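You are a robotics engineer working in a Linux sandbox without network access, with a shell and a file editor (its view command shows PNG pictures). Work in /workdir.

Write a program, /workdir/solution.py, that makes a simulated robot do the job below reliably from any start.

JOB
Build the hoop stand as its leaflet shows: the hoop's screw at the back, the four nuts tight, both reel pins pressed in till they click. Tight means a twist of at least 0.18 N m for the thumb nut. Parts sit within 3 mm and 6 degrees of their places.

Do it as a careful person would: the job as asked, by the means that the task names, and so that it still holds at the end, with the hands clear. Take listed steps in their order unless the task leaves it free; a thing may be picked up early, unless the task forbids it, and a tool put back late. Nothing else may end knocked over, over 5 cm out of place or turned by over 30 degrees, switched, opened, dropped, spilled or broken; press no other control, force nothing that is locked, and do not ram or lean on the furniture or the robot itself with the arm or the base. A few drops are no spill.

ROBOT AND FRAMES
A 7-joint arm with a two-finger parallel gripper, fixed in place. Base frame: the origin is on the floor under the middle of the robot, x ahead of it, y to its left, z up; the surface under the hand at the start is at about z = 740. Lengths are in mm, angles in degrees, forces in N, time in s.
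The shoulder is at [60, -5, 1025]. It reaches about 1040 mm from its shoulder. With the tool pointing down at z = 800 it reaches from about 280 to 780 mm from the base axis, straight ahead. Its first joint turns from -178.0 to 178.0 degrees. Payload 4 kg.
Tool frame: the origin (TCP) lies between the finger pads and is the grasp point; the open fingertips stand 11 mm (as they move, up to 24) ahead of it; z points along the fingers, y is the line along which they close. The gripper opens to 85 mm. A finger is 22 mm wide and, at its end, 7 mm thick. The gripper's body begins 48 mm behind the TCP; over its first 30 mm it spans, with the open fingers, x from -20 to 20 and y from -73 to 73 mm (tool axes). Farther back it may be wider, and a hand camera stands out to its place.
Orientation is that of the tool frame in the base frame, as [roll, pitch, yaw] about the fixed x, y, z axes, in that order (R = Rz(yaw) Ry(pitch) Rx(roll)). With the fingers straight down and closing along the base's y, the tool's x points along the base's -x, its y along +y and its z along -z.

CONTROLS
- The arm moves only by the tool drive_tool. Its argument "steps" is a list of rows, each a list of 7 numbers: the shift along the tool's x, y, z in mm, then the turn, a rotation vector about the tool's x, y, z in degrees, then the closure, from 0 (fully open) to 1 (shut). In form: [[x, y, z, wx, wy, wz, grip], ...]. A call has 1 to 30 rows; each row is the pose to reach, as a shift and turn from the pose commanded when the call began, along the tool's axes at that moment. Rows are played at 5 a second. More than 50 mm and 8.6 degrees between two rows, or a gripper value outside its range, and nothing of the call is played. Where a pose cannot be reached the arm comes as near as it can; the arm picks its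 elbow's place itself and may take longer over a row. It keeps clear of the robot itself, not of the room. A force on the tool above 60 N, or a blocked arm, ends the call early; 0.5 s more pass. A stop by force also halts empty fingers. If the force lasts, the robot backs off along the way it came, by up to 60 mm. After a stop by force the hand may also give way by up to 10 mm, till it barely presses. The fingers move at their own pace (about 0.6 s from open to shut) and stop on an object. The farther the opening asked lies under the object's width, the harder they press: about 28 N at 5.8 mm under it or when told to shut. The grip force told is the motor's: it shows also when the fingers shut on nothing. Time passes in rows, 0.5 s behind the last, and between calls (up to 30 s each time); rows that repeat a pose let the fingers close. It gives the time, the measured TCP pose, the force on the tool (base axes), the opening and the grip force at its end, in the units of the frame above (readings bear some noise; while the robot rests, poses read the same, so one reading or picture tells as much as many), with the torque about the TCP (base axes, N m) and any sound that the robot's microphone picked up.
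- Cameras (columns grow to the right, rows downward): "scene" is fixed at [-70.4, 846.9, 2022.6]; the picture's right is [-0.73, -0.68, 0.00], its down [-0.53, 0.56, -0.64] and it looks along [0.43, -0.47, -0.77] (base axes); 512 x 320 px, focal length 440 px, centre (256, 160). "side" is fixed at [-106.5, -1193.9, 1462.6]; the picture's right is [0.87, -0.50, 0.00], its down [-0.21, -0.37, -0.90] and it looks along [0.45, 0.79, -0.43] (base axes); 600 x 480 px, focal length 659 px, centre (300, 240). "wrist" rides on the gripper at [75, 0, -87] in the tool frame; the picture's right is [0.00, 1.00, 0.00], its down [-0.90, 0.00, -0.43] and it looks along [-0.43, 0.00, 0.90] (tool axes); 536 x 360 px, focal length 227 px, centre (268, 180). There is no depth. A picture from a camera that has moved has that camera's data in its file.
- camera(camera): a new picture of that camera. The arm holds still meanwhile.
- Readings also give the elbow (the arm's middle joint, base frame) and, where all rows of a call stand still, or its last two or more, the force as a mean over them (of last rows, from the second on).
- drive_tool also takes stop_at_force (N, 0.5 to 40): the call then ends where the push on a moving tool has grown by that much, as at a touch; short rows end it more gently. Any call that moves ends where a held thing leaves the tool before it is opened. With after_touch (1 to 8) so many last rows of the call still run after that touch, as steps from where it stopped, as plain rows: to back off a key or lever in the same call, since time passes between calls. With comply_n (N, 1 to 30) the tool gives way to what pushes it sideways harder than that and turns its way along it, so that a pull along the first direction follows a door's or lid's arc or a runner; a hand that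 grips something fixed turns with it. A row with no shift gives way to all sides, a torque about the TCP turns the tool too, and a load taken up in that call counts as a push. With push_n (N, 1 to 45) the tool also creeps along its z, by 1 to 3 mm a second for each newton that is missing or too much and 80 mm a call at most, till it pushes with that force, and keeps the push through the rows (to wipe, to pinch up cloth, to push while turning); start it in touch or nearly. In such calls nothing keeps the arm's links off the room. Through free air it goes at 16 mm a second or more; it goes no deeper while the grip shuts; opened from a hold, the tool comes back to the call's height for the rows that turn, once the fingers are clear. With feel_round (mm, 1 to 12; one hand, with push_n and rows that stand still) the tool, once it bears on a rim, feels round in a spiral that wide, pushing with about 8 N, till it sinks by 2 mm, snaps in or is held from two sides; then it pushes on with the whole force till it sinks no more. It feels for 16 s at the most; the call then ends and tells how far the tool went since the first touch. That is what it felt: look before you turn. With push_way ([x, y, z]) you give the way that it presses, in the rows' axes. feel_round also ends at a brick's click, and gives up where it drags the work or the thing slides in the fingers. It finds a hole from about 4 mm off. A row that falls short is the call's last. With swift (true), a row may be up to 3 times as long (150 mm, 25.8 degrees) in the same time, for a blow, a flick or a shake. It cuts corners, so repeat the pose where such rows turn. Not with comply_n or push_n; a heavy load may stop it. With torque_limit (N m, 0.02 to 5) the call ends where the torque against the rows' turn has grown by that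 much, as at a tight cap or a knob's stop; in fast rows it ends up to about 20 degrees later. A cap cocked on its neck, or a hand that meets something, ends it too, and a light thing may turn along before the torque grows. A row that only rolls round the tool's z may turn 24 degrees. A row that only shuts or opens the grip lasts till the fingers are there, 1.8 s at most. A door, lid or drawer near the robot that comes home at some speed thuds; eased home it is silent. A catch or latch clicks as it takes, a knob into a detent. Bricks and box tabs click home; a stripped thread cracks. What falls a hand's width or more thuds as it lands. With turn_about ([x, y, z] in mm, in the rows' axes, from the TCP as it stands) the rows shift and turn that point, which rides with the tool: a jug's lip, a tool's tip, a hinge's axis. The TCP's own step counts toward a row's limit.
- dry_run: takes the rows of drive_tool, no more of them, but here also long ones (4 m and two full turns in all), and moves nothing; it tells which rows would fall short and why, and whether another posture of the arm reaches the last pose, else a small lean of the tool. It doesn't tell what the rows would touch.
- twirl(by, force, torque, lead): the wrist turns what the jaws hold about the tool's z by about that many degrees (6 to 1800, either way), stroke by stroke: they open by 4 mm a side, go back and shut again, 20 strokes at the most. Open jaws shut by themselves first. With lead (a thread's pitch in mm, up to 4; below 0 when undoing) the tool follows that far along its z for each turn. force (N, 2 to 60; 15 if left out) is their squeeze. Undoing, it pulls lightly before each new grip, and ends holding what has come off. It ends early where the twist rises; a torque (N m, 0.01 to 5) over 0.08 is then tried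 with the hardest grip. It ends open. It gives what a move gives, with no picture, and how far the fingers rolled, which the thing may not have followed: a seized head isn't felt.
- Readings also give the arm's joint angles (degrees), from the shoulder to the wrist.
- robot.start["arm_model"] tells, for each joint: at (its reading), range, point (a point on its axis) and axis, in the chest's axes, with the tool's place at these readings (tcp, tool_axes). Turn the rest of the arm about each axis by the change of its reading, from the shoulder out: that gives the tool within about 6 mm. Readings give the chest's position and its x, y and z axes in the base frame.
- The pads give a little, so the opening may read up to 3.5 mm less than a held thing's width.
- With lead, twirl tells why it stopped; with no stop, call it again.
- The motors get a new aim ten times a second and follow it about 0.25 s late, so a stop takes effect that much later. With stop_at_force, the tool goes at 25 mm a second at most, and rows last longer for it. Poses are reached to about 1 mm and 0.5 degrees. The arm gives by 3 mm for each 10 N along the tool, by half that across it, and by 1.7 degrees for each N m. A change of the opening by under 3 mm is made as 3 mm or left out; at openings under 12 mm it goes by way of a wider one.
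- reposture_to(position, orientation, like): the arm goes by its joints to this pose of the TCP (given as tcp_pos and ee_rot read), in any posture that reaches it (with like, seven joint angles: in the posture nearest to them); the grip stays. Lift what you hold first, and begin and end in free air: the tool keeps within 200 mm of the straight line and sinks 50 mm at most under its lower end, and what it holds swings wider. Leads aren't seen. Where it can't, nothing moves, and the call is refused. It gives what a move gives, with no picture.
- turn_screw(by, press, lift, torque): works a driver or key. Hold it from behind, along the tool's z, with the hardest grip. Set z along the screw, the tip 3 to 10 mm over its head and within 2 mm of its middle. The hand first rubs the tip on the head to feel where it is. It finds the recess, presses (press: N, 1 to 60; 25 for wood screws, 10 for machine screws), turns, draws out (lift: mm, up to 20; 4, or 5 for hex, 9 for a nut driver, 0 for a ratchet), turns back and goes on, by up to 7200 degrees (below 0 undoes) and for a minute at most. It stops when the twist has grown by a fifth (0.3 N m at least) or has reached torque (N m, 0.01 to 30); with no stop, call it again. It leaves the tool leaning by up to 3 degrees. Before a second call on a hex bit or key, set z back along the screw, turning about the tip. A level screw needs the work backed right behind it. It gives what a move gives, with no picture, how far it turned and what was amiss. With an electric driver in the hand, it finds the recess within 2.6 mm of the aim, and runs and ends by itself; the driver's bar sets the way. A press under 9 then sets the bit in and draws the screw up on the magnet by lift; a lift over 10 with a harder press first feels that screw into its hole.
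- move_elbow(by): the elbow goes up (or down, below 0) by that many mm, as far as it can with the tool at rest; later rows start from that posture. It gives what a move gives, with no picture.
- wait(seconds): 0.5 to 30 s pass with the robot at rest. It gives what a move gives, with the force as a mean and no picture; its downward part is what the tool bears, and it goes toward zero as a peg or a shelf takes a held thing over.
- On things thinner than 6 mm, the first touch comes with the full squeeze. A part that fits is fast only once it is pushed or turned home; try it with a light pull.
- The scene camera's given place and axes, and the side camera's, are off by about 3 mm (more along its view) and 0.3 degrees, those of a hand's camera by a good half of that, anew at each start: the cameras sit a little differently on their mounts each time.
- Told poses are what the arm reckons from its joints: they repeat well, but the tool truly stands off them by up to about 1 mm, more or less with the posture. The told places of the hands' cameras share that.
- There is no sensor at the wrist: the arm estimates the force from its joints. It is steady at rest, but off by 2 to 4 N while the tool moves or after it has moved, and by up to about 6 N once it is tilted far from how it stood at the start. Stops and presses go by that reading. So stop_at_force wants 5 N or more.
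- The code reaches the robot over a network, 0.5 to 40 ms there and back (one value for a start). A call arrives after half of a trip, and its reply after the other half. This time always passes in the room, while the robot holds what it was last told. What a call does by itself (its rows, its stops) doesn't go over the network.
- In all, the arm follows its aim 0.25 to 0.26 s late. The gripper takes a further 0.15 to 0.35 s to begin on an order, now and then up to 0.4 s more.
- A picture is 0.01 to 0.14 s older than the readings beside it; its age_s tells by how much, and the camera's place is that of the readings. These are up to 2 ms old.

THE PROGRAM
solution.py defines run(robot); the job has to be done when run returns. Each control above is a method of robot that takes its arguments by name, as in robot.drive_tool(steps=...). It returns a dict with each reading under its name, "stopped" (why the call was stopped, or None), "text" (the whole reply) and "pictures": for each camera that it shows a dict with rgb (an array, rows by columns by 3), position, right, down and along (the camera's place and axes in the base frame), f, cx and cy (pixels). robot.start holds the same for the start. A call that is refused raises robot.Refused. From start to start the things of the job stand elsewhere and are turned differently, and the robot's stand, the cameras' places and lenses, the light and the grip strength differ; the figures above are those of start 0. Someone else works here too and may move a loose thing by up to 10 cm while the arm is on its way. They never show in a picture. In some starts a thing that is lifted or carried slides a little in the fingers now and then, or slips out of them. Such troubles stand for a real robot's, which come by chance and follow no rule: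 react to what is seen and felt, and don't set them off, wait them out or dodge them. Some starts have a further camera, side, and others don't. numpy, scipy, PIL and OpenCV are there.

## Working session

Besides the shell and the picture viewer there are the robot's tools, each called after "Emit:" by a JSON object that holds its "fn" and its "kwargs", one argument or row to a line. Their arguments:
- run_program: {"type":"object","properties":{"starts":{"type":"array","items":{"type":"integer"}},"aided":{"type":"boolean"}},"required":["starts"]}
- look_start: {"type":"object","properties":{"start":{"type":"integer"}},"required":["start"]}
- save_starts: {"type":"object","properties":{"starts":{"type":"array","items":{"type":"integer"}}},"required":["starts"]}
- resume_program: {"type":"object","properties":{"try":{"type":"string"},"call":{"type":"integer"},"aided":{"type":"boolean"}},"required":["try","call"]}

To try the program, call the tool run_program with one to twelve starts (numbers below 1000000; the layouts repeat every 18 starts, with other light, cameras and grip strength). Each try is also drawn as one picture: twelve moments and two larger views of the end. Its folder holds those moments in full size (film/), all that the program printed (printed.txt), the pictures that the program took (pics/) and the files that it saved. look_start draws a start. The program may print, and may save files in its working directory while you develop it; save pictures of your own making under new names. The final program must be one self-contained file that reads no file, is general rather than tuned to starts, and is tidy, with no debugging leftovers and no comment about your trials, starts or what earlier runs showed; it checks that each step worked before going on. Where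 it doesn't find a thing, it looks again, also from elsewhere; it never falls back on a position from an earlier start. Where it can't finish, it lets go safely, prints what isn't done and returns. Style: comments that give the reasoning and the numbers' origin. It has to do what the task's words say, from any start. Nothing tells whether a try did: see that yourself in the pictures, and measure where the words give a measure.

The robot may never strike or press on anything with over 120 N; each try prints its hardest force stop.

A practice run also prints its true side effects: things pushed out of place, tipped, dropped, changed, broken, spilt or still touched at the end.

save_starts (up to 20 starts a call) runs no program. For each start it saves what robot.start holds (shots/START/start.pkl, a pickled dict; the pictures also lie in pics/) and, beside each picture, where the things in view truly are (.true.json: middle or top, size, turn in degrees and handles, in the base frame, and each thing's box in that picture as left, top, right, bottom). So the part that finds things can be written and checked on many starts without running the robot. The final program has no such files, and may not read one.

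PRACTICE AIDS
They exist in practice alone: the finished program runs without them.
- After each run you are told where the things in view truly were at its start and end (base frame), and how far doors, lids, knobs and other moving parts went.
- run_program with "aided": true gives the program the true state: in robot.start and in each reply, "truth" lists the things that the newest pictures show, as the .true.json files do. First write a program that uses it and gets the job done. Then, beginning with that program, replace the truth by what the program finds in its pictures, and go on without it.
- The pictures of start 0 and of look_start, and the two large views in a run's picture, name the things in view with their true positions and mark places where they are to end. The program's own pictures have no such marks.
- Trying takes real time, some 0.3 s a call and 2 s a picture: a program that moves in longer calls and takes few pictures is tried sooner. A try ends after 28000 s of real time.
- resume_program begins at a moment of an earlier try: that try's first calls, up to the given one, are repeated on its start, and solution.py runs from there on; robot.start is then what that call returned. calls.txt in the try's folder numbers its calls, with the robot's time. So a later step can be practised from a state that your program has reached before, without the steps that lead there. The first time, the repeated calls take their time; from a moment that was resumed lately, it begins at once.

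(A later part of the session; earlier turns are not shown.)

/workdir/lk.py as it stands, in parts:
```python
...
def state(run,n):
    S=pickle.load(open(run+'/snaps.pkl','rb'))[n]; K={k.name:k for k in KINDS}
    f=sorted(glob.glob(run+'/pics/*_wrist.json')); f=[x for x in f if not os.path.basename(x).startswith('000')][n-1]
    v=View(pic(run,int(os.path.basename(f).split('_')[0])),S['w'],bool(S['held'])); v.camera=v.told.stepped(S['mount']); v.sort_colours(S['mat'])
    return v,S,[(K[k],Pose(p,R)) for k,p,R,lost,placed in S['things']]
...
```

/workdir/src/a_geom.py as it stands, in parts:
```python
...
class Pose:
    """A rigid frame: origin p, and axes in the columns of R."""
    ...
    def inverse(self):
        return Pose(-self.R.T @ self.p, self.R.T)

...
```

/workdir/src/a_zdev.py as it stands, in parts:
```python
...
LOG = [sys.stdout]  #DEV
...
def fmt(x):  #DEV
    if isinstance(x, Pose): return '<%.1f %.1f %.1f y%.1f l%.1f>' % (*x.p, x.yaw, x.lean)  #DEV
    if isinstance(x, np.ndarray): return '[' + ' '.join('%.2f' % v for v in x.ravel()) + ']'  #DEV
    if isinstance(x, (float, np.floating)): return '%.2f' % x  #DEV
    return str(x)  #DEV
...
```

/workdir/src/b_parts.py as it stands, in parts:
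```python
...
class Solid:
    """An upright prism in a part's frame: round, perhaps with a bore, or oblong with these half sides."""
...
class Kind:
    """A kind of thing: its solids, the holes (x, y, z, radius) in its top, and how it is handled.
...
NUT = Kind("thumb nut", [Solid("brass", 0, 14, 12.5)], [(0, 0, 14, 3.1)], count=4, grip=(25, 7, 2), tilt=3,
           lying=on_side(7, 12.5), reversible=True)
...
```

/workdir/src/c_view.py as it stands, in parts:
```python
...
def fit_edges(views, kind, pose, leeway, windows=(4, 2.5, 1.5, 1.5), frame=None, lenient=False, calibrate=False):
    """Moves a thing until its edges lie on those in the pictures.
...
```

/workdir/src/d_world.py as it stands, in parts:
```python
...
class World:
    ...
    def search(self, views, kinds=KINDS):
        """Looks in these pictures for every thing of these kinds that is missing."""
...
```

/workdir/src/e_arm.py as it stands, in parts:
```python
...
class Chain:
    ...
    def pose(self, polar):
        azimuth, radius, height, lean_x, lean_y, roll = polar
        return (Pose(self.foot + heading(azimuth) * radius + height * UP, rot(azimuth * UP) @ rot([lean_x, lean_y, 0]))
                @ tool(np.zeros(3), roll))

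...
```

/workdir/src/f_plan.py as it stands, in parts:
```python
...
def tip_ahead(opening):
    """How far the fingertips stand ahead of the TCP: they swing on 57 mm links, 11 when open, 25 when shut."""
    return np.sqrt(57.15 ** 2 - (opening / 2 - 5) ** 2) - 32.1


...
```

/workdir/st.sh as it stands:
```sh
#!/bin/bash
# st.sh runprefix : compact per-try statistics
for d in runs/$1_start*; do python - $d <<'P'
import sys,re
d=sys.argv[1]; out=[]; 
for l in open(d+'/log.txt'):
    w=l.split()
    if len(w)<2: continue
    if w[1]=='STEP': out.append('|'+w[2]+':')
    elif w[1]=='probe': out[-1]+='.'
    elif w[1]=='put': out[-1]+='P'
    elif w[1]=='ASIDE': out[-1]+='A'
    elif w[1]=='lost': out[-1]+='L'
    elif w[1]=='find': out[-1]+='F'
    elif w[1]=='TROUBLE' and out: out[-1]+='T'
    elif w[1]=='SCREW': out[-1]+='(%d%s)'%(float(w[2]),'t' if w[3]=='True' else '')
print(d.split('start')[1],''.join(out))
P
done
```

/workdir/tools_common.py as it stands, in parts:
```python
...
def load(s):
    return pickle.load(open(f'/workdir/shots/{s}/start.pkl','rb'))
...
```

```bash
cd /workdir; cat runs/026*/log.txt | cut -c1-190 | head -90; echo; cat runs/027*/log.txt | cut -c1-260 | tail -22
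```

```text
back 1081.9 [437.7, -14.9, 883.4] [179.9, -0.4, 120.3] F [0.2, 0.8, -0.1] Mz -0.06 w 32.8 0.0 j -27.2 108.0  
     [('base', [497.0, 4.0, 801.0], -91.0), (' nut', [437.0, -15.0, 864.0], -48.0)]
stroke 240 24 1089.7 [437.6, -15.5, 883.0] [179.9, 0.1, 120.1] F [0.4, 0.5, 1.0] Mz 0.01 w 33.5 0.1 j -72.0 75.0  
     [('base', [496.0, 5.0, 801.0], -92.0), (' nut', [435.0, -13.0, 863.0], 72.0)]
stroke 240 24 1097.3 [438.2, -15.0, 882.5] [179.9, -0.4, 120.2] F [-2.1, 0.6, 2.4] Mz -0.06 w 33.5 0.1 j -72.0 75.4  
     [('base', [496.0, 2.0, 801.0], -91.0), (' nut', [436.0, -17.0, 862.0], -165.0)]
stroke 240 24 1105.3 [438.5, -15.5, 882.0] [179.9, -0.3, 120.4] F [-0.4, 1.1, 0.9] Mz -0.07 w 33.5 0.1 j -72.0 75.5  
     [('base', [496.0, 4.0, 801.0], -91.0), (' nut', [436.0, -15.0, 862.0], -45.0)]
stroke 240 20 1112.8 [437.5, -15.0, 880.8] [179.9, 0.0, 120.0] F [-1.2, -0.3, 1.0] Mz -0.02 w 33.5 0.0 j -72.1 74.4  
     [('base', [496.0, 3.0, 801.0], -91.0), (' nut', [436.0, -15.0, 861.0], 75.0)]
stroke 240 20 1120.5 [437.9, -15.1, 880.1] [179.9, -0.2, 120.1] F [-1.6, 1.2, 1.4] Mz -0.05 w 33.5 0.0 j -72.1 74.5  
     [('base', [496.0, 3.0, 801.0], -91.0), (' nut', [436.0, -16.0, 860.0], -165.0)]
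stroke 240 20 1127.7 [437.8, -15.3, 879.7] [179.8, -0.1, 120.5] F [0.1, -0.3, 1.1] Mz -0.14 w 33.5 0.1 j -72.2 74.7  
     [('base', [496.0, 3.0, 801.0], -91.0), (' nut', [435.0, -15.0, 860.0], -45.0)]
stroke 156 12 1134.9 [437.4, -15.0, 878.5] [179.8, -0.1, 120.3] F [-2.2, 0.4, 1.2] Mz -0.06 w 33.5 0.0 j -71.6 74.9  
     [('base', [496.0, 3.0, 801.0], -91.0), (' nut', [435.0, -15.0, 859.0], 160.0)]
stroke 195 15 1142.2 [436.9, -15.6, 878.7] [179.9, -0.2, 120.5] F [-0.1, 2.0, 0.8] Mz -0.16 w 33.5 0.1 j -55.7 87.7  
     [('base', [496.0, 3.0, 801.0], -91.0), (' nut', [435.0, -16.0, 859.0], -31.0)]
jaws 1143.5 [436.1, -15.8, 878.5] [-179.7, -0.3, 120.1] F [-3.8, -1.3, 1.7] Mz -0.05 w 25.2 24.0 j -55.6 87.4  
slow 1144.7 [436.0, -15.8, 878.4] [-179.7, -0.2, 105.3] F [-2.8, -0.8, 1.1] Mz -0.09 w 25.2 23.7 j -51.4 75.7  
     [('base', [496.0, 3.0, 801.0], -91.0), (' nut', [435.0, -16.0, 859.0], -46.0)]
slow 1145.8 [435.8, -15.9, 878.3] [-179.7, -0.2, 90.4] F [-3.1, -2.2, 3.7] Mz -0.08 w 25.2 23.2 j -47.1 64.1  
     [('base', [496.0, 3.0, 801.0], -91.0), (' nut', [435.0, -16.0, 859.0], -61.0)]
slow 1146.9 [435.8, -15.7, 878.1] [-179.6, 0.1, 75.1] F [-6.3, 0.5, 0.8] Mz 0.0 w 25.2 23.7 j -42.6 51.7  
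     [('base', [496.0, 3.0, 801.0], -91.0), (' nut', [435.0, -16.0, 859.0], -76.0)]
slow 1148.1 [435.6, -15.9, 878.0] [-179.6, 0.1, 60.3] F [-5.1, 2.7, 3.4] Mz -0.09 w 25.2 23.5 j -38.3 39.9  
     [('base', [496.0, 3.0, 801.0], -91.0), (' nut', [435.0, -16.0, 859.0], -91.0)]
slow 1149.2 [435.6, -15.8, 877.8] [-179.7, 0.1, 45.1] F [-4.4, 0.4, 1.2] Mz 0.04 w 25.2 23.9 j -34.0 27.6  
     [('base', [496.0, 3.0, 801.0], -91.0), (' nut', [435.0, -16.0, 859.0], -106.0)]
slow 1150.4 [435.7, -15.7, 877.6] [-179.7, 0.4, 30.3] F [-4.2, 0.4, 1.7] Mz 0.01 w 25.2 24.1 j -29.7 15.5  
     [('base', [496.0, 3.0, 801.0], -91.0), (' nut', [435.0, -16.0, 859.0], -120.0)]
slow 1151.5 [435.8, -15.4, 877.3] [-179.9, 0.4, 15.3] F [-3.5, 0.9, 1.5] Mz 0.0 w 25.2 23.6 j -25.4 3.0  
     [('base', [496.0, 3.0, 801.0], -91.0), (' nut', [435.0, -16.0, 859.0], -135.0)]
slow 1152.6 [435.9, -15.4, 877.2] [-179.8, 0.6, 0.2] F [-3.1, 0.0, 0.8] Mz -0.06 w 25.2 23.6 j -21.3 -9.2  
     [('base', [496.0, 3.0, 801.0], -91.0), (' nut', [435.0, -16.0, 859.0], -150.0)]
slow 1153.8 [435.9, -15.3, 877.1] [-179.9, 0.4, -14.9] F [-4.4, -1.2, 1.1] Mz -0.13 w 25.2 24.1 j -19.3 -23.2  
     [('base', [496.0, 3.0, 801.0], -91.0), (' nut', [435.0, -16.0, 858.0], -165.0)]
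slow 1155.0 [436.0, -15.3, 877.0] [-180.0, 0.6, -29.6] F [-3.6, -0.2, -0.9] Mz -0.14 w 25.2 23.6 j -15.2 -35.3  
     [('base', [496.0, 3.0, 801.0], -91.0), (' nut', [435.0, -16.0, 858.0], -180.0)]
slow 1156.2 [436.1, -15.3, 876.9] [179.8, 0.5, -44.8] F [-5.2, -0.7, 1.1] Mz -0.03 w 25.2 23.9 j -10.9 -48.2  
     [('base', [496.0, 3.0, 801.0], -91.0), (' nut', [435.0, -16.0, 858.0], 165.0)]
slow 1157.3 [436.0, -15.3, 876.9] [179.8, 0.2, -59.7] F [-3.9, 0.9, 0.8] Mz -0.12 w 25.2 23.6 j -6.8 -60.9  
     [('base', [496.0, 3.0, 801.0], -91.0), (' nut', [435.0, -16.0, 858.0], 150.0)]
slow 1158.5 [436.3, -15.6, 877.4] [179.7, 0.4, -74.8] F [-4.6, -0.9, -0.1] Mz 0.02 w 25.2 23.8 j -2.8 -73.4  
     [('base', [496.0, 3.0, 802.0], -91.0), (' nut', [436.0, -16.0, 859.0], 135.0)]
slow 1159.6 [436.0, -15.6, 876.9] [179.7, 0.2, -89.7] F [-3.9, 0.9, 0.7] Mz 0.11 w 25.2 23.8 j 1.3 -86.0  
     [('base', [496.0, 3.0, 802.0], -91.0), (' nut', [435.0, -16.0, 858.0], 121.0)]
slow 1160.7 [436.2, -15.5, 877.1] [179.8, -0.1, -104.6] F [-3.3, 0.9, 1.7] Mz -0.09 w 25.2 23.3 j 5.4 -99.1  
     [('base', [496.0, 3.0, 802.0], -91.0), (' nut', [436.0, -16.0, 859.0], 106.0)]
slow 1161.8 [435.7, -15.5, 876.9] [179.8, -0.2, -119.9] F [-4.8, -2.0, 2.3] Mz -0.05 w 25.2 23.6 j 9.6 -112.2  
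     [('base', [496.0, 3.0, 802.0], -91.0), (' nut', [435.0, -16.0, 858.0], 90.0)]
jaws 1163.0 [437.9, -15.2, 878.6] [179.9, 0.3, -120.0] F [-2.0, 0.9, 1.7] Mz -0.1 w 33.1 0.0 j 9.4 -111.7  
free [-0.1, -0.07, -0.05, -0.08, 0.03, -0.04, 0.03, -0.14] -0.052500000000000005
jaws 1173.0 [435.9, -15.7, 878.5] [-180.0, 0.0, 120.4] F [-1.3, -0.4, -0.3] Mz -0.07 w 25.2 23.7 j -55.0 87.9  
slow 1177.4 [435.6, -15.8, 878.2] [-179.5, 0.0, 60.3] F [-3.9, 1.0, 1.5] Mz -0.05 w 25.2 23.5 j -37.8 40.6  
     [('base', [496.0, 3.0, 801.0], -91.0), (' nut', [435.0, -16.0, 858.0], 30.0)]
slow 1181.9 [435.6, -15.2, 878.2] [-179.8, 0.2, 0.3] F [-3.8, 0.0, 0.4] Mz -0.08 w 25.2 24.3 j -22.3 -9.8  
     [('base', [496.0, 3.0, 801.0], -91.0), (' nut', [435.0, -15.0, 858.0], -29.0)]
slow 1186.4 [436.5, -16.6, 878.0] [179.9, 0.1, -59.6] F [-2.0, -4.1, -0.6] Mz 0.07 w 24.4 23.8 j -5.7 -60.0  
     [('base', [496.0, 3.0, 801.0], -91.0), (' nut', [435.0, -15.0, 858.0], -75.0)]
slow 1190.8 [436.4, -14.3, 877.8] [179.5, 0.0, -119.6] F [-2.8, 0.7, 1.0] Mz -0.05 w 25.2 23.9 j 8.5 -112.2  
     [('base', [496.0, 3.0, 801.0], -91.0), (' nut', [435.0, -15.0, 858.0], -120.0)]
held [0.01, -0.1, -0.13, -0.05, 0.0, -0.09, 0.05, -0.08, 0.08, -0.07, -0.07, 0.07, 0.14, 0.14, 0.34, -0.05] 0.011875000000000004
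jaws 1192.0 [437.8, -14.5, 878.3] [179.6, 0.0, -119.6] F [-0.8, -0.9, -0.6] Mz -0.1 w 33.5 0.1 j 8.5 -112.1  
free [-0.03, 0.01, 0.04, -0.06, -0.01, -0.08, -0.1, 0.0] -0.028749999999999998
jaws 1202.0 [435.8, -15.7, 878.9] [-179.7, -0.2, 119.9] F [-4.2, 0.5, 1.3] Mz -0.06 w 25.2 24.2 j -54.6 87.9  
slow 1206.4 [435.8, -14.3, 878.1] [-179.8, 0.2, 60.8] F [-4.3, 2.0, 2.5] Mz 0.2 w 25.2 23.2 j -37.5 40.5  
     [('base', [496.0, 3.0, 801.0], -91.0), (' nut', [435.0, -15.0, 858.0], -125.0)]
slow 1210.9 [437.5, -15.1, 878.1] [-180.0, 0.1, 0.3] F [-2.0, 0.1, 0.9] Mz 0.01 w 25.2 24.3 j -21.6 -9.7  
     [('base', [496.0, 3.0, 801.0], -91.0), (' nut', [435.0, -15.0, 858.0], -127.0)]
slow 1215.3 [436.0, -15.9, 878.2] [179.7, 0.4, -59.4] F [-4.9, -3.4, 0.0] Mz 0.18 w 25.2 23.3 j -5.2 -59.4  
     [('base', [496.0, 3.0, 801.0], -91.0), (' nut', [435.0, -15.0, 858.0], -127.0)]
slow 1219.8 [436.3, -13.8, 878.1] [179.7, 0.2, -119.5] F [-4.0, 2.0, 0.6] Mz 0.05 w 25.2 23.8 j 8.8 -111.7  
     [('base', [496.0, 3.0, 801.0], -91.0), (' nut', [435.0, -15.0, 858.0], -128.0)]
held [0.0, 0.2, -0.09, 0.2, -0.03, 0.24, -0.02, 0.01, 0.08, 0.19, 0.09, 0.18, 0.05, 0.2, 0.16, 0.05] 0.09437500000000001
jaws 1221.0 [437.4, -15.3, 878.2] [179.7, 0.3, -120.1] F [-2.0, 0.5, -0.6] Mz -0.12 w 33.1 0.1 j 8.9 -111.9  
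back 1227.5 [437.4, -15.1, 878.7] [-180.0, -0.2, 120.3] F [-0.9, 0.4, -0.2] Mz -0.1 w 33.1 0.1 j -54.4 88.4  
stroke 240 24 1232.0 [439.3, -16.7, 881.2] [-179.5, 0.2, -119.1] F [1.7, 1.8, 0.7] Mz -0.04 w 0.0 18.3 j 90.8 -57.2 stopped in row 12: the held thing left the tool; the command 
     [('base', [497.0, 19.0, 801.0], -98.0), (' nut', [435.0, 7.0, 858.0], -135.0)]

     [('base', [495.0, 4.0, 801.0], -92.0), (' nut', [434.0, -14.0, 858.0], -132.0)]
twirl 1266.3 [434.1, -12.6, 876.2] [179.8, 0.2, -89.2] F [-0.9, 1.7, 2.0] Mz 0.05 w 37.6 0.1 j 26.7 -71.6  
484.0 5 None
     [('base', [494.0, 4.0, 801.0], -92.0), (' nut', [434.0, -14.0, 858.0], -135.0)]
twirl 1317.0 [433.9, -13.0, 876.2] [179.7, -0.2, -37.1] F [-0.5, 1.9, 0.8] Mz -0.07 w 36.8 0.1 j 23.7 -22.2 the twist at the wrist rose to the torque asked for 
366.0 5 the twist at the wrist rose to the torque asked for
     [('base', [494.0, 4.0, 801.0], -92.0), (' nut', [433.0, -13.0, 858.0], -137.0)]
back 1319.3 [433.8, -13.2, 876.2] [179.9, 0.2, 52.8] F [-0.7, 1.4, 0.5] Mz -0.2 w 32.8 0.0 j -0.5 54.4  
jaws 1320.4 [433.0, -13.1, 876.5] [180.0, 0.2, 53.0] F [-2.9, 3.3, 0.9] Mz -0.06 w 24.8 23.9 j -0.6 54.5  
[25.2, 25.2, 25.2, 24.8, 24.4, 24.8, 25.2, 25.2, 25.2, 24.8, 24.4, 24.8, 25.2, 25.2] [0.12, 0.06, 0.07, 0.14, 0.15, 0.17, 0.15, 0.16, 0.0, 0.02, 0.12, 0.27, 0.14, -0.11] [23.8, 23.9, 23.8, 23.9, 23.9, 23.8, 23.2, 23.6, 24.2, 23.4, 23.8, 23.8, 23.4, 23.8]
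     [('base', [494.0, 4.0, 801.0], -92.0), (' nut', [433.0, -13.0, 858.0], -138.0)]
jaws 1332.1 [434.5, -12.9, 875.9] [179.7, -0.1, -17.1] F [-2.3, 2.4, -0.8] Mz -0.25 w 33.1 0.1 j 16.8 -6.1  
back 1334.4 [434.3, -13.0, 875.8] [179.7, 0.2, 73.0] F [-1.3, 1.4, 0.0] Mz 0.0 w 33.1 0.0 j -5.4 71.7  
jaws 1335.5 [433.6, -12.9, 875.8] [179.8, 0.2, 73.0] F [-3.8, 0.8, 2.7] Mz 0.03 w 25.2 23.6 j -5.4 71.7  
cont 1339.7 [434.1, -12.8, 875.9] [179.6, -0.3, -17.0] F [0.0, 2.2, -0.5] Mz 0.08 w 25.2 23.9 j 16.9 -6.1  
     [('base', [494.0, 4.0, 801.0], -92.0), (' nut', [433.0, -13.0, 858.0], -139.0)]
jaws 1340.8 [434.1, -12.8, 875.9] [179.6, -0.3, -17.0] F [0.5, 2.4, -0.7] Mz -0.03 w 33.1 0.1 j 16.9 -6.1  
back 1343.1 [434.4, -13.3, 876.7] [179.7, 0.5, 72.9] F [-2.9, -0.6, 2.2] Mz -0.15 w 33.1 0.1 j -5.1 71.1  
jaws 1344.4 [433.3, -12.8, 876.4] [179.8, 0.5, 72.8] F [-4.4, 0.9, 1.9] Mz -0.06 w 25.2 23.6 j -5.1 71.0  
cont 1348.5 [434.3, -13.2, 876.0] [179.9, -0.2, -17.0] F [-1.7, 0.1, 1.0] Mz 0.08 w 25.2 23.5 j 16.8 -5.7  
     [('base', [494.0, 4.0, 801.0], -92.0), (' nut', [433.0, -13.0, 858.0], -139.0)]
jaws 1350.0 [434.3, -13.1, 876.0] [179.9, -0.2, -17.0] F [-1.8, 0.8, 1.0] Mz -0.1 w 33.1 0.0 j 16.8 -5.7  
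```

```bash
cd /workdir; ./st.sh 024 | cut -c1-330; python - <<'P'
import glob,re,pickle,numpy as np
for d in sorted(glob.glob('runs/024_*')):
    prev=None; out=[]
    for l in open(d+'/log.txt'):
        m=re.search(r'j3,7 (\S+) (\S+)',l)
        if m:
            j=float(m.group(1))
            if ' move_ ' in l: out.append('%d>%d'%(prev if prev is not None else 999,j))
            prev=j
    print(d[-3:],len(out),[o for o in out if abs(int(o.split('>')[0]))>50 or abs(int(o.split('>')[1]))>15][:14])
print([tuple(int(x) for x in pickle.load(open(f,'rb'))['joint angles'][1:3]) for f in sorted(glob.glob('shots/*/start.pkl'))])
P
grep -n "reposture" old/*.py | head -5 | cut -c1-260
```

```text
213 
214 
215 |0:........|1:.|2:.|3:P...|4:.|5:.|6:.|7:.(1800)|8:...(2218t)|9:.(2120t)|10:.(2193t)(360t)(12t)(1t)(1t)(2t)(2t)(1t)(11t)|11:APPTP.|12:P....|13:.|14:.|15:.
216 |0:......|1:..|2:...|3:......|4:.|5:.|6:.|7:P.(1800)|8:.(2160)T(289t)|9:.(2116t)|10:.(2188t)(352t)(233t)(31t)(439t)(17t)(702t)(11t)(1106t)(22t)(593t)(2t)(17t)(269t)(1t)(241t)(1t)
217 |0:.|1:..|2:...|3:...|4:.|5:.|6:..|7:.(1800)|8:TL.(2216t)|9:..(2132t)|10:.(2150)T(1t)(332t)(223t)(11t)(11t)(11t)(224t)(17t)(17t)(11t)(404t)(399t)(17t)(68t)(450t)(2t)(403t)
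218 |0:........|1:....|2:....................|3:...|4:L.|5:.|6:.|7:.(1800)|8:...(2214t)|9:..(2117t)|10:.(2218t)(373t)(56t)(2t)(18t)(1t)(29t)(2t)(2t)|11:PTAP....|12:LTTTTTTTFT
219 |0:.|1:.|2:.|3:P..|4:.|5:.|6:.|7:.(1800)|8:.(2160)T(319t)|9:....(2193t)|10:.(2162t)(342t)(134t)(371t)(11t)(18t)(280t)(2t)(101t)(22t)(290t)(213t)(77t)(437t)(402t)(67t)(56t)
220 |0:...|1:....|2:.........................|3:................................|4:.|5:.|6:.|7:.TTTTTTTT
213 19 ['-85>-136', '-152>-152', '-128>-128', '-111>-111', '-101>-114', '-85>-88', '-88>-88', '-74>-74', '-74>-74', '-74>-74', '-74>-74', '-74>-74', '-74>-74', '-74>-74']
214 28 ['-87>-146', '-155>-155', '-130>-130', '-112>-112', '-98>-108', '-90>-90', '-89>-89', '-79>-79', '-48>-48', '-64>-117', '-101>-120', '-98>-108', '-86>-88', '-86>-89']
215 6 ['41>24', '33>26', '-33>-16']
216 16 ['-60>-60', '-42>-42', '-32>-25', '37>16', '-46>-30', '79>67', '45>35', '83>69', '42>22', '75>45', '37>20', '36>36', '51>45', '30>30']
217 11 ['32>32', '37>38', '36>27', '46>18', '43>24', '30>19', '75>69', '39>18', '31>18', '30>23']
218 10 ['32>32', '30>21', '33>18', '-40>-19', '-46>-22', '-43>-17']
219 14 ['-54>-15', '41>40', '38>33', '60>22', '51>26', '73>64', '50>39', '41>19', '53>47', '52>24', '41>29', '32>21', '34>23']
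220 2 ['-36>-36', '36>30']
[(17, -41), (15, -27), (13, 12), (-41, -87), (22, -7), (16, -44), (27, -16), (18, -2), (21, -2), (27, 30), (28, -63), (17, -2), (28, -4), (25, 0), (26, -22), (20, -42), (8, 15), (18, -1), (34, 93), (18, -7), (27, 40), (15, 32), (34, 92), (15, -38), (20, 1), (26, 32), (19, -3), (35, -53), (34, -47), (14, 40), (23, -64), (18, 19), (17, 15), (32, 93), (25, -64), (24, -49), (26, 21), (22, 1), (28, -25), (14, 3), (15, 34), (13, 31), (22, 3), (17, 0), (34, -46), (18, -37), (18, 0), (28, 40), (17, -12), (17, 0), (26, -65), (13, 1), (27, 27), (14, 35), (23, 16), (20, 25), (29, 39), (25, -41)]
old/e4.py:26:        s.take(s.r.reposture_to(position=T.p.tolist(),orientation=Rotation.from_matrix(T.R).as_euler('xyz',degrees=True).tolist(),like=s.k.solve(T).tolist()))
old/explore_lib.py:67:        return s.take(s.r.reposture_to(position=[float(v) for v in p],orientation=[float(v) for v in Rot.from_matrix(R).as_euler('xyz',degrees=True)],like=[float(v) for v in q]))
```

```bash
cd /workdir; for s in 215 218; do echo == $s; grep -v '^[0-9]* *\. ' runs/024_start$s/log.txt | awk '/STEP 11/{f=1} f' | grep -v 'refit\|found\|look\|probe' | cut -c1-170 | head -24; done
```

```text
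== 215
1389 STEP 11 reel pin call 504
1389 ASIDE pin block
1390 travel [543.29 238.44 832.44] top 952.90
1394 grip pin block <556.8 226.4 740.0 y139.6 l0.0> [543.09 238.08 767.44] yaw -40.39 tilt 0 w 50 70 slant 0.00
1400 put down pin block <579.8 245.7 740.0 y139.6 l0.0>
1400 travel [566.21 257.24 792.10] top 808.10
1404   gauge pin block firm 0.77 92 [0.38 0.75 -0.27 0.01 -0.12 0.02] slid 0.81 97 [1.40 0.74 -1.24 -0.01 0.63 0.04]
1410 travel [491.61 219.33 831.41] top 843.00
1414 grip reel pin <491.4 204.4 751.4 y87.6 l97.0> [491.99 219.28 766.41] yaw 87.58 tilt 0 w 18 38 slant 97.00
1419 put down reel pin <634.2 42.6 751.4 y-117.5 l97.0>
1419 travel [627.05 28.94 790.40] top 826.40
1425 TROUBLE the part slipped out of the fingers
1426 travel [584.66 158.93 831.51] top 831.51
1429 grip reel pin <528.9 198.9 751.4 y-36.1 l97.0> [577.04 163.76 766.51] yaw -36.10 tilt 0 w 6 26 slant 97.00
1434 put down reel pin <163.5 552.2 751.4 y-158.9 l97.0>
1434 travel [107.60 530.54 790.20] top 926.20
1446   gauge reel pin firm 0.00 0 [0.00 0.00 0.00 0.00 0.00 0.00] slid 0.00 0 [0.00 0.00 0.00 0.00 0.00 0.00]
1452 travel [64.68 513.95 807.79] top 841.00
1464 grip reel pin <167.6 542.8 751.4 y-164.8 l97.0> [113.36 528.07 766.01] yaw 15.16 tilt 50 w 6 26 slant 47.00
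1464 travel [113.36 528.07 811.01] top 811.01
1470 travel [543.17 378.21 835.76] top 946.20
1478   gauge reel pin firm 0.49 23 [-0.33 -0.77 0.24 -0.03 0.12 0.01] slid 0.49 23 [-1.10 -0.78 0.08 -0.03 0.93 0.01]
1482   pressed 0.03 snap
1486 CONFIRM reel pin 0.57 48 [0.47 -0.13 -0.62 -0.02 0.11 0.00]
== 218
1549 STEP 11 reel pin call 666
1550 travel [602.92 79.00 831.51] top 952.50
1555 grip reel pin <577.5 142.1 751.4 y-68.0 l97.0> [603.20 78.66 766.51] yaw -67.98 tilt 0 w 6 26 slant 97.00
1560 put down reel pin <274.6 518.2 751.4 y-170.8 l97.0>
1560 travel [207.62 507.29 790.90] top 926.90
1564 TROUBLE the part slipped out of the fingers
1564 ASIDE pin block
1566 travel [653.13 119.40 832.44] top 927.20
1568 grip pin block <630.5 144.6 740.0 y131.9 l0.0> [653.19 119.27 767.44] yaw -48.12 tilt 0 w 50 70 slant 0.00
1575 put down pin block <653.5 163.9 740.0 y131.9 l0.0>
1575 travel [676.03 138.71 791.00] top 807.00
1578   gauge pin block firm 0.78 80 [0.18 0.62 -0.35 -0.00 0.29 -0.01] slid 0.79 81 [0.68 0.56 -0.79 -0.02 -0.10 -0.01]
1589 travel [569.19 113.20 807.79] top 842.00
1596 grip reel pin <568.1 219.4 751.4 y-89.3 l97.0> [568.80 163.29 766.01] yaw 90.74 tilt 50 w 6 26 slant 47.00
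1596 travel [568.80 163.29 811.01] top 811.01
1604 travel [638.79 328.51 835.76] top 835.76
1612   gauge reel pin firm 0.57 24 [-0.51 -0.42 0.32 -0.02 0.14 0.01] slid 0.42 16 [-4.79 -0.29 0.75 -0.01 2.10 0.00]
1629   pressed -0.59 snap
1633 CONFIRM reel pin 0.71 59 [-1.13 0.08 -0.74 -1.01 0.99 0.02]
1633 STEP 12 reel pin call 733
1634 travel [615.61 -69.61 831.41] top 870.40
1640 lost reel pin <621.8 -74.6 751.4 y141.2 l97.0> 0.72
1640 grip reel pin <471.8 63.1 751.4 y-45.9 l97.0> [506.04 27.82 766.01] yaw 134.14 tilt 50 w 6 26 slant 47.00
1642 travel [540.72 -7.91 807.79] top 830.70
```

```bash
cd /workdir; cat lk.py; cat > nutfit.py <<'P'
from lk import *
LOG[0]=None
def kind(low,r,top=14): return Kind('n',[Solid('brass',low,top,r)],[(0,0,top,3.1)])
held=[];near=[]
for run in sorted(glob.glob('runs/024_*')):
    if not os.path.exists(run+'/snaps.pkl'): continue
    SS=pickle.load(open(run+'/snaps.pkl','rb'))
    for n,S in SS.items():
        if S['held']=='thumb nut': held.append((run,n))
print(len(held))
V=[state(r,n) for r,n in held[::2]]
for low in (0,2,3,4,4.5,5,6):
  row=[]
  for r in (12.2,12.5):
    K=kind(low,r); R=[]
    for v,S,T in V:
        tcp=Pose(*S['tcp']); P=tcp@Pose(*S['hold'])
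        f=fit_edges([v],K,P,[1.0,0.7,0.3,0.2,0.7,0.2],(4,2.5,1.5,1.5),tcp@Pose([0,0,tip_ahead(25)-10]),lenient=True)
        R.append([f.share,f.count,*(tcp.inverse()(f.pose.p)-tcp.inverse()(P.p))])
    row.append(np.r_[np.mean(R,0),np.std(R,0)[2:4]])
  print(low,*row)
P
python nutfit.py
```

```text
# lk.py run n n n : pictures with model overlay
import sys
from dev import *
def state(run,n):
    S=pickle.load(open(run+'/snaps.pkl','rb'))[n]; K={k.name:k for k in KINDS}
    f=sorted(glob.glob(run+'/pics/*_wrist.json')); f=[x for x in f if not os.path.basename(x).startswith('000')][n-1]
    v=View(pic(run,int(os.path.basename(f).split('_')[0])),S['w'],bool(S['held'])); v.camera=v.told.stepped(S['mount']); v.sort_colours(S['mat'])
    return v,S,[(K[k],Pose(p,R)) for k,p,R,lost,placed in S['things']]
if __name__=='__main__':
    ims=[]
    for a in sys.argv[1:]:
        if not a.isdigit(): run=glob.glob('runs/'+a)[0]; continue
        v,S,T=state(run,int(a)); T=[(k,p) for k,p in T if k is not LEAFLET and np.linalg.norm(p.p-v.camera.p)<330]
        im=draw(v,T,sc=1.5,lenient=True); cv2.putText(im,a,(5,20),0,.7,(255,255,0),2); ims.append(im)
    tile(ims,2)
24
0 [ 0.79 34.42 -0.    0.25  0.01  0.26  0.33] [ 0.68 29.   -0.02  0.22 -0.    0.26  0.34]
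2 [ 0.8  34.67 -0.    0.25  0.01  0.25  0.34] [ 0.68 29.08 -0.02  0.23 -0.    0.26  0.35]
3 [ 0.81 35.   -0.03  0.25  0.01  0.25  0.33] [ 0.68 29.08 -0.03  0.23 -0.    0.25  0.35]
4 [ 0.92 39.58 -0.12  0.24  0.02  0.25  0.33] [ 0.72 30.58 -0.12  0.22 -0.01  0.24  0.34]
4.5 [ 0.94 40.25 -0.07  0.25  0.02  0.26  0.33] [ 0.77 32.92 -0.16  0.23 -0.    0.25  0.34]
5 [ 0.95 40.83  0.04  0.24  0.    0.27  0.34] [ 0.81 34.67 -0.11  0.23 -0.    0.26  0.34]
6 [ 0.87 37.25  0.08  0.23  0.01  0.27  0.35] [ 0.86 36.42  0.11  0.22 -0.    0.26  0.34]
```

```bash
cd /workdir; cat > nutfit.py <<'P'
from lk import *
LOG[0]=None
def scan(name,kinds,width):
    held=[(run,n) for run in sorted(glob.glob('runs/024_*')) if os.path.exists(run+'/snaps.pkl') for n,S in pickle.load(open(run+'/snaps.pkl','rb')).items() if S['held']==name]
    V=[state(r,n) for r,n in held[::2]]
    for tag,K in kinds:
        R=[]
        for v,S,T in V:
            tcp=Pose(*S['tcp']); P=tcp@Pose(*S['hold'])
            f=fit_edges([v],K,P,[1.0,0.7,0.3,0.2,0.7,0.2],(4,2.5,1.5,1.5),tcp@Pose([0,0,tip_ahead(width)-10]),lenient=True)
            R.append([f.share,f.count,*(tcp.inverse()(f.pose.p)-tcp.inverse()(P.p))])
        print(tag,np.r_[np.mean(R,0),np.std(R,0)[2:4]])
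scan('thumb nut',[((l,r),Kind('n',[Solid('brass',l,14,r)],[(0,0,14,3.1)])) for l in (4.5,5) for r in (12.0,12.1,12.3)],25)
scan('pillar',[((r,h),Kind('n',[Solid('wood',0,55,r)],[(0,0,55,h)])) for r in (11.5,11.7,11.85,12) for h in (3.45,)],24)
P
python nutfit.py; ls runs/024_start220/pics | tail -5; ls runs/024_start220/ runs/024_start220/film
```

```text
(4.5, 12.0) [ 0.98 42.33 -0.03  0.23 -0.01  0.26  0.34]
(4.5, 12.1) [ 0.98 42.   -0.04  0.24  0.01  0.26  0.34]
(4.5, 12.3) [ 0.92 39.25 -0.09  0.24  0.01  0.25  0.33]
(5, 12.0) [ 0.95 41.25  0.02  0.23 -0.02  0.26  0.34]
(5, 12.1) [ 0.97 41.58  0.05  0.24 -0.01  0.26  0.35]
(5, 12.3) [ 0.93 39.58  0.    0.24  0.01  0.26  0.34]
(11.5, 3.45) [ 0.86 48.67  0.03  0.16 -0.02  0.42  0.31]
(11.7, 3.45) [ 0.87 48.56 -0.08  0.15  0.    0.37  0.28]
(11.85, 3.45) [ 0.86 47.11 -0.21  0.16  0.    0.36  0.28]
(12, 3.45) [ 0.82 43.89 -0.34  0.19 -0.    0.37  0.28]
766_wrist.png
779_wrist.json
779_wrist.png
783_wrist.json
783_wrist.png
runs/024_start220/:
calls.txt
film
film.png
log.txt
pics
printed.txt
snaps.pkl
solution.py

runs/024_start220/film:
00_0s.png
01_28s.png
02_82s.png
03_106s.png
04_134s.png
05_168s.png
06_233s.png
07_289s.png
08_357s.png
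09_441s.png
10_606s.png
11_695s.png
```

```bash
cd /workdir; grep -v '^[0-9]* *\. ' runs/024_start220/log.txt | tail -22 | cut -c1-150 | head -12; python - <<'P'
from lk import *
run='runs/024_start220'
SS=pickle.load(open(run+'/snaps.pkl','rb')); n=max(SS)
v,S,T=state(run,n)
print([(k.name,fmt(p)) for k,p in T if k is NUT])
cv2.imwrite('v/a.png',cv2.resize(v.rgb.astype(np.uint8)[...,::-1],None,fx=1.5,fy=1.5,interpolation=cv2.INTER_CUBIC))
P
```

```text
680 look 42 [563.20 -65.30 918.90]
680   refit base 0.48 112 [-0.05 -0.30 0.00] -0.01
680   gauge thumb nut firm 0.88 37 [-0.20 0.03 0.01 0.03 0.11 0.00] slid 0.91 39 [-0.42 0.14 -0.52 -0.02 -0.06 -0.00]
688   probe -2.44 [-0.55 0.01]
691 look 43 [562.60 -66.00 965.10]
691   refit base 0.59 134 [-0.47 0.32 0.00] -0.28
691 CONFIRM thumb nut 0.19 11 [-1.53 -0.28 0.52 -0.00 -0.10 0.00]
692 travel [559.01 -65.67 948.56] top 965.00
694 look 44 [559.60 -65.20 949.20]
694   refit base 0.48 111 [0.49 -0.31 0.00] 0.29
694   refit thumb nut 0.22 13 [-1.31 1.98 0.00] 0.00
694 found thumb nut [0.36, 0.32, 0.26, 0.45, 0.22, 0.41] <653.5 -70.1 752.5 y-1.9 l90.0>
[('thumb nut', '<315.1 -172.9 740.0 y0.0 l0.0>'), ('thumb nut', '<365.0 -36.3 740.0 y0.0 l0.0>'), ('thumb nut', '<559.0 -65.7 857.0 y14.2 l0.0>'), ('thumb nut', '<351.3 85.3 740.0 y0.0 l0.0>')]
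```

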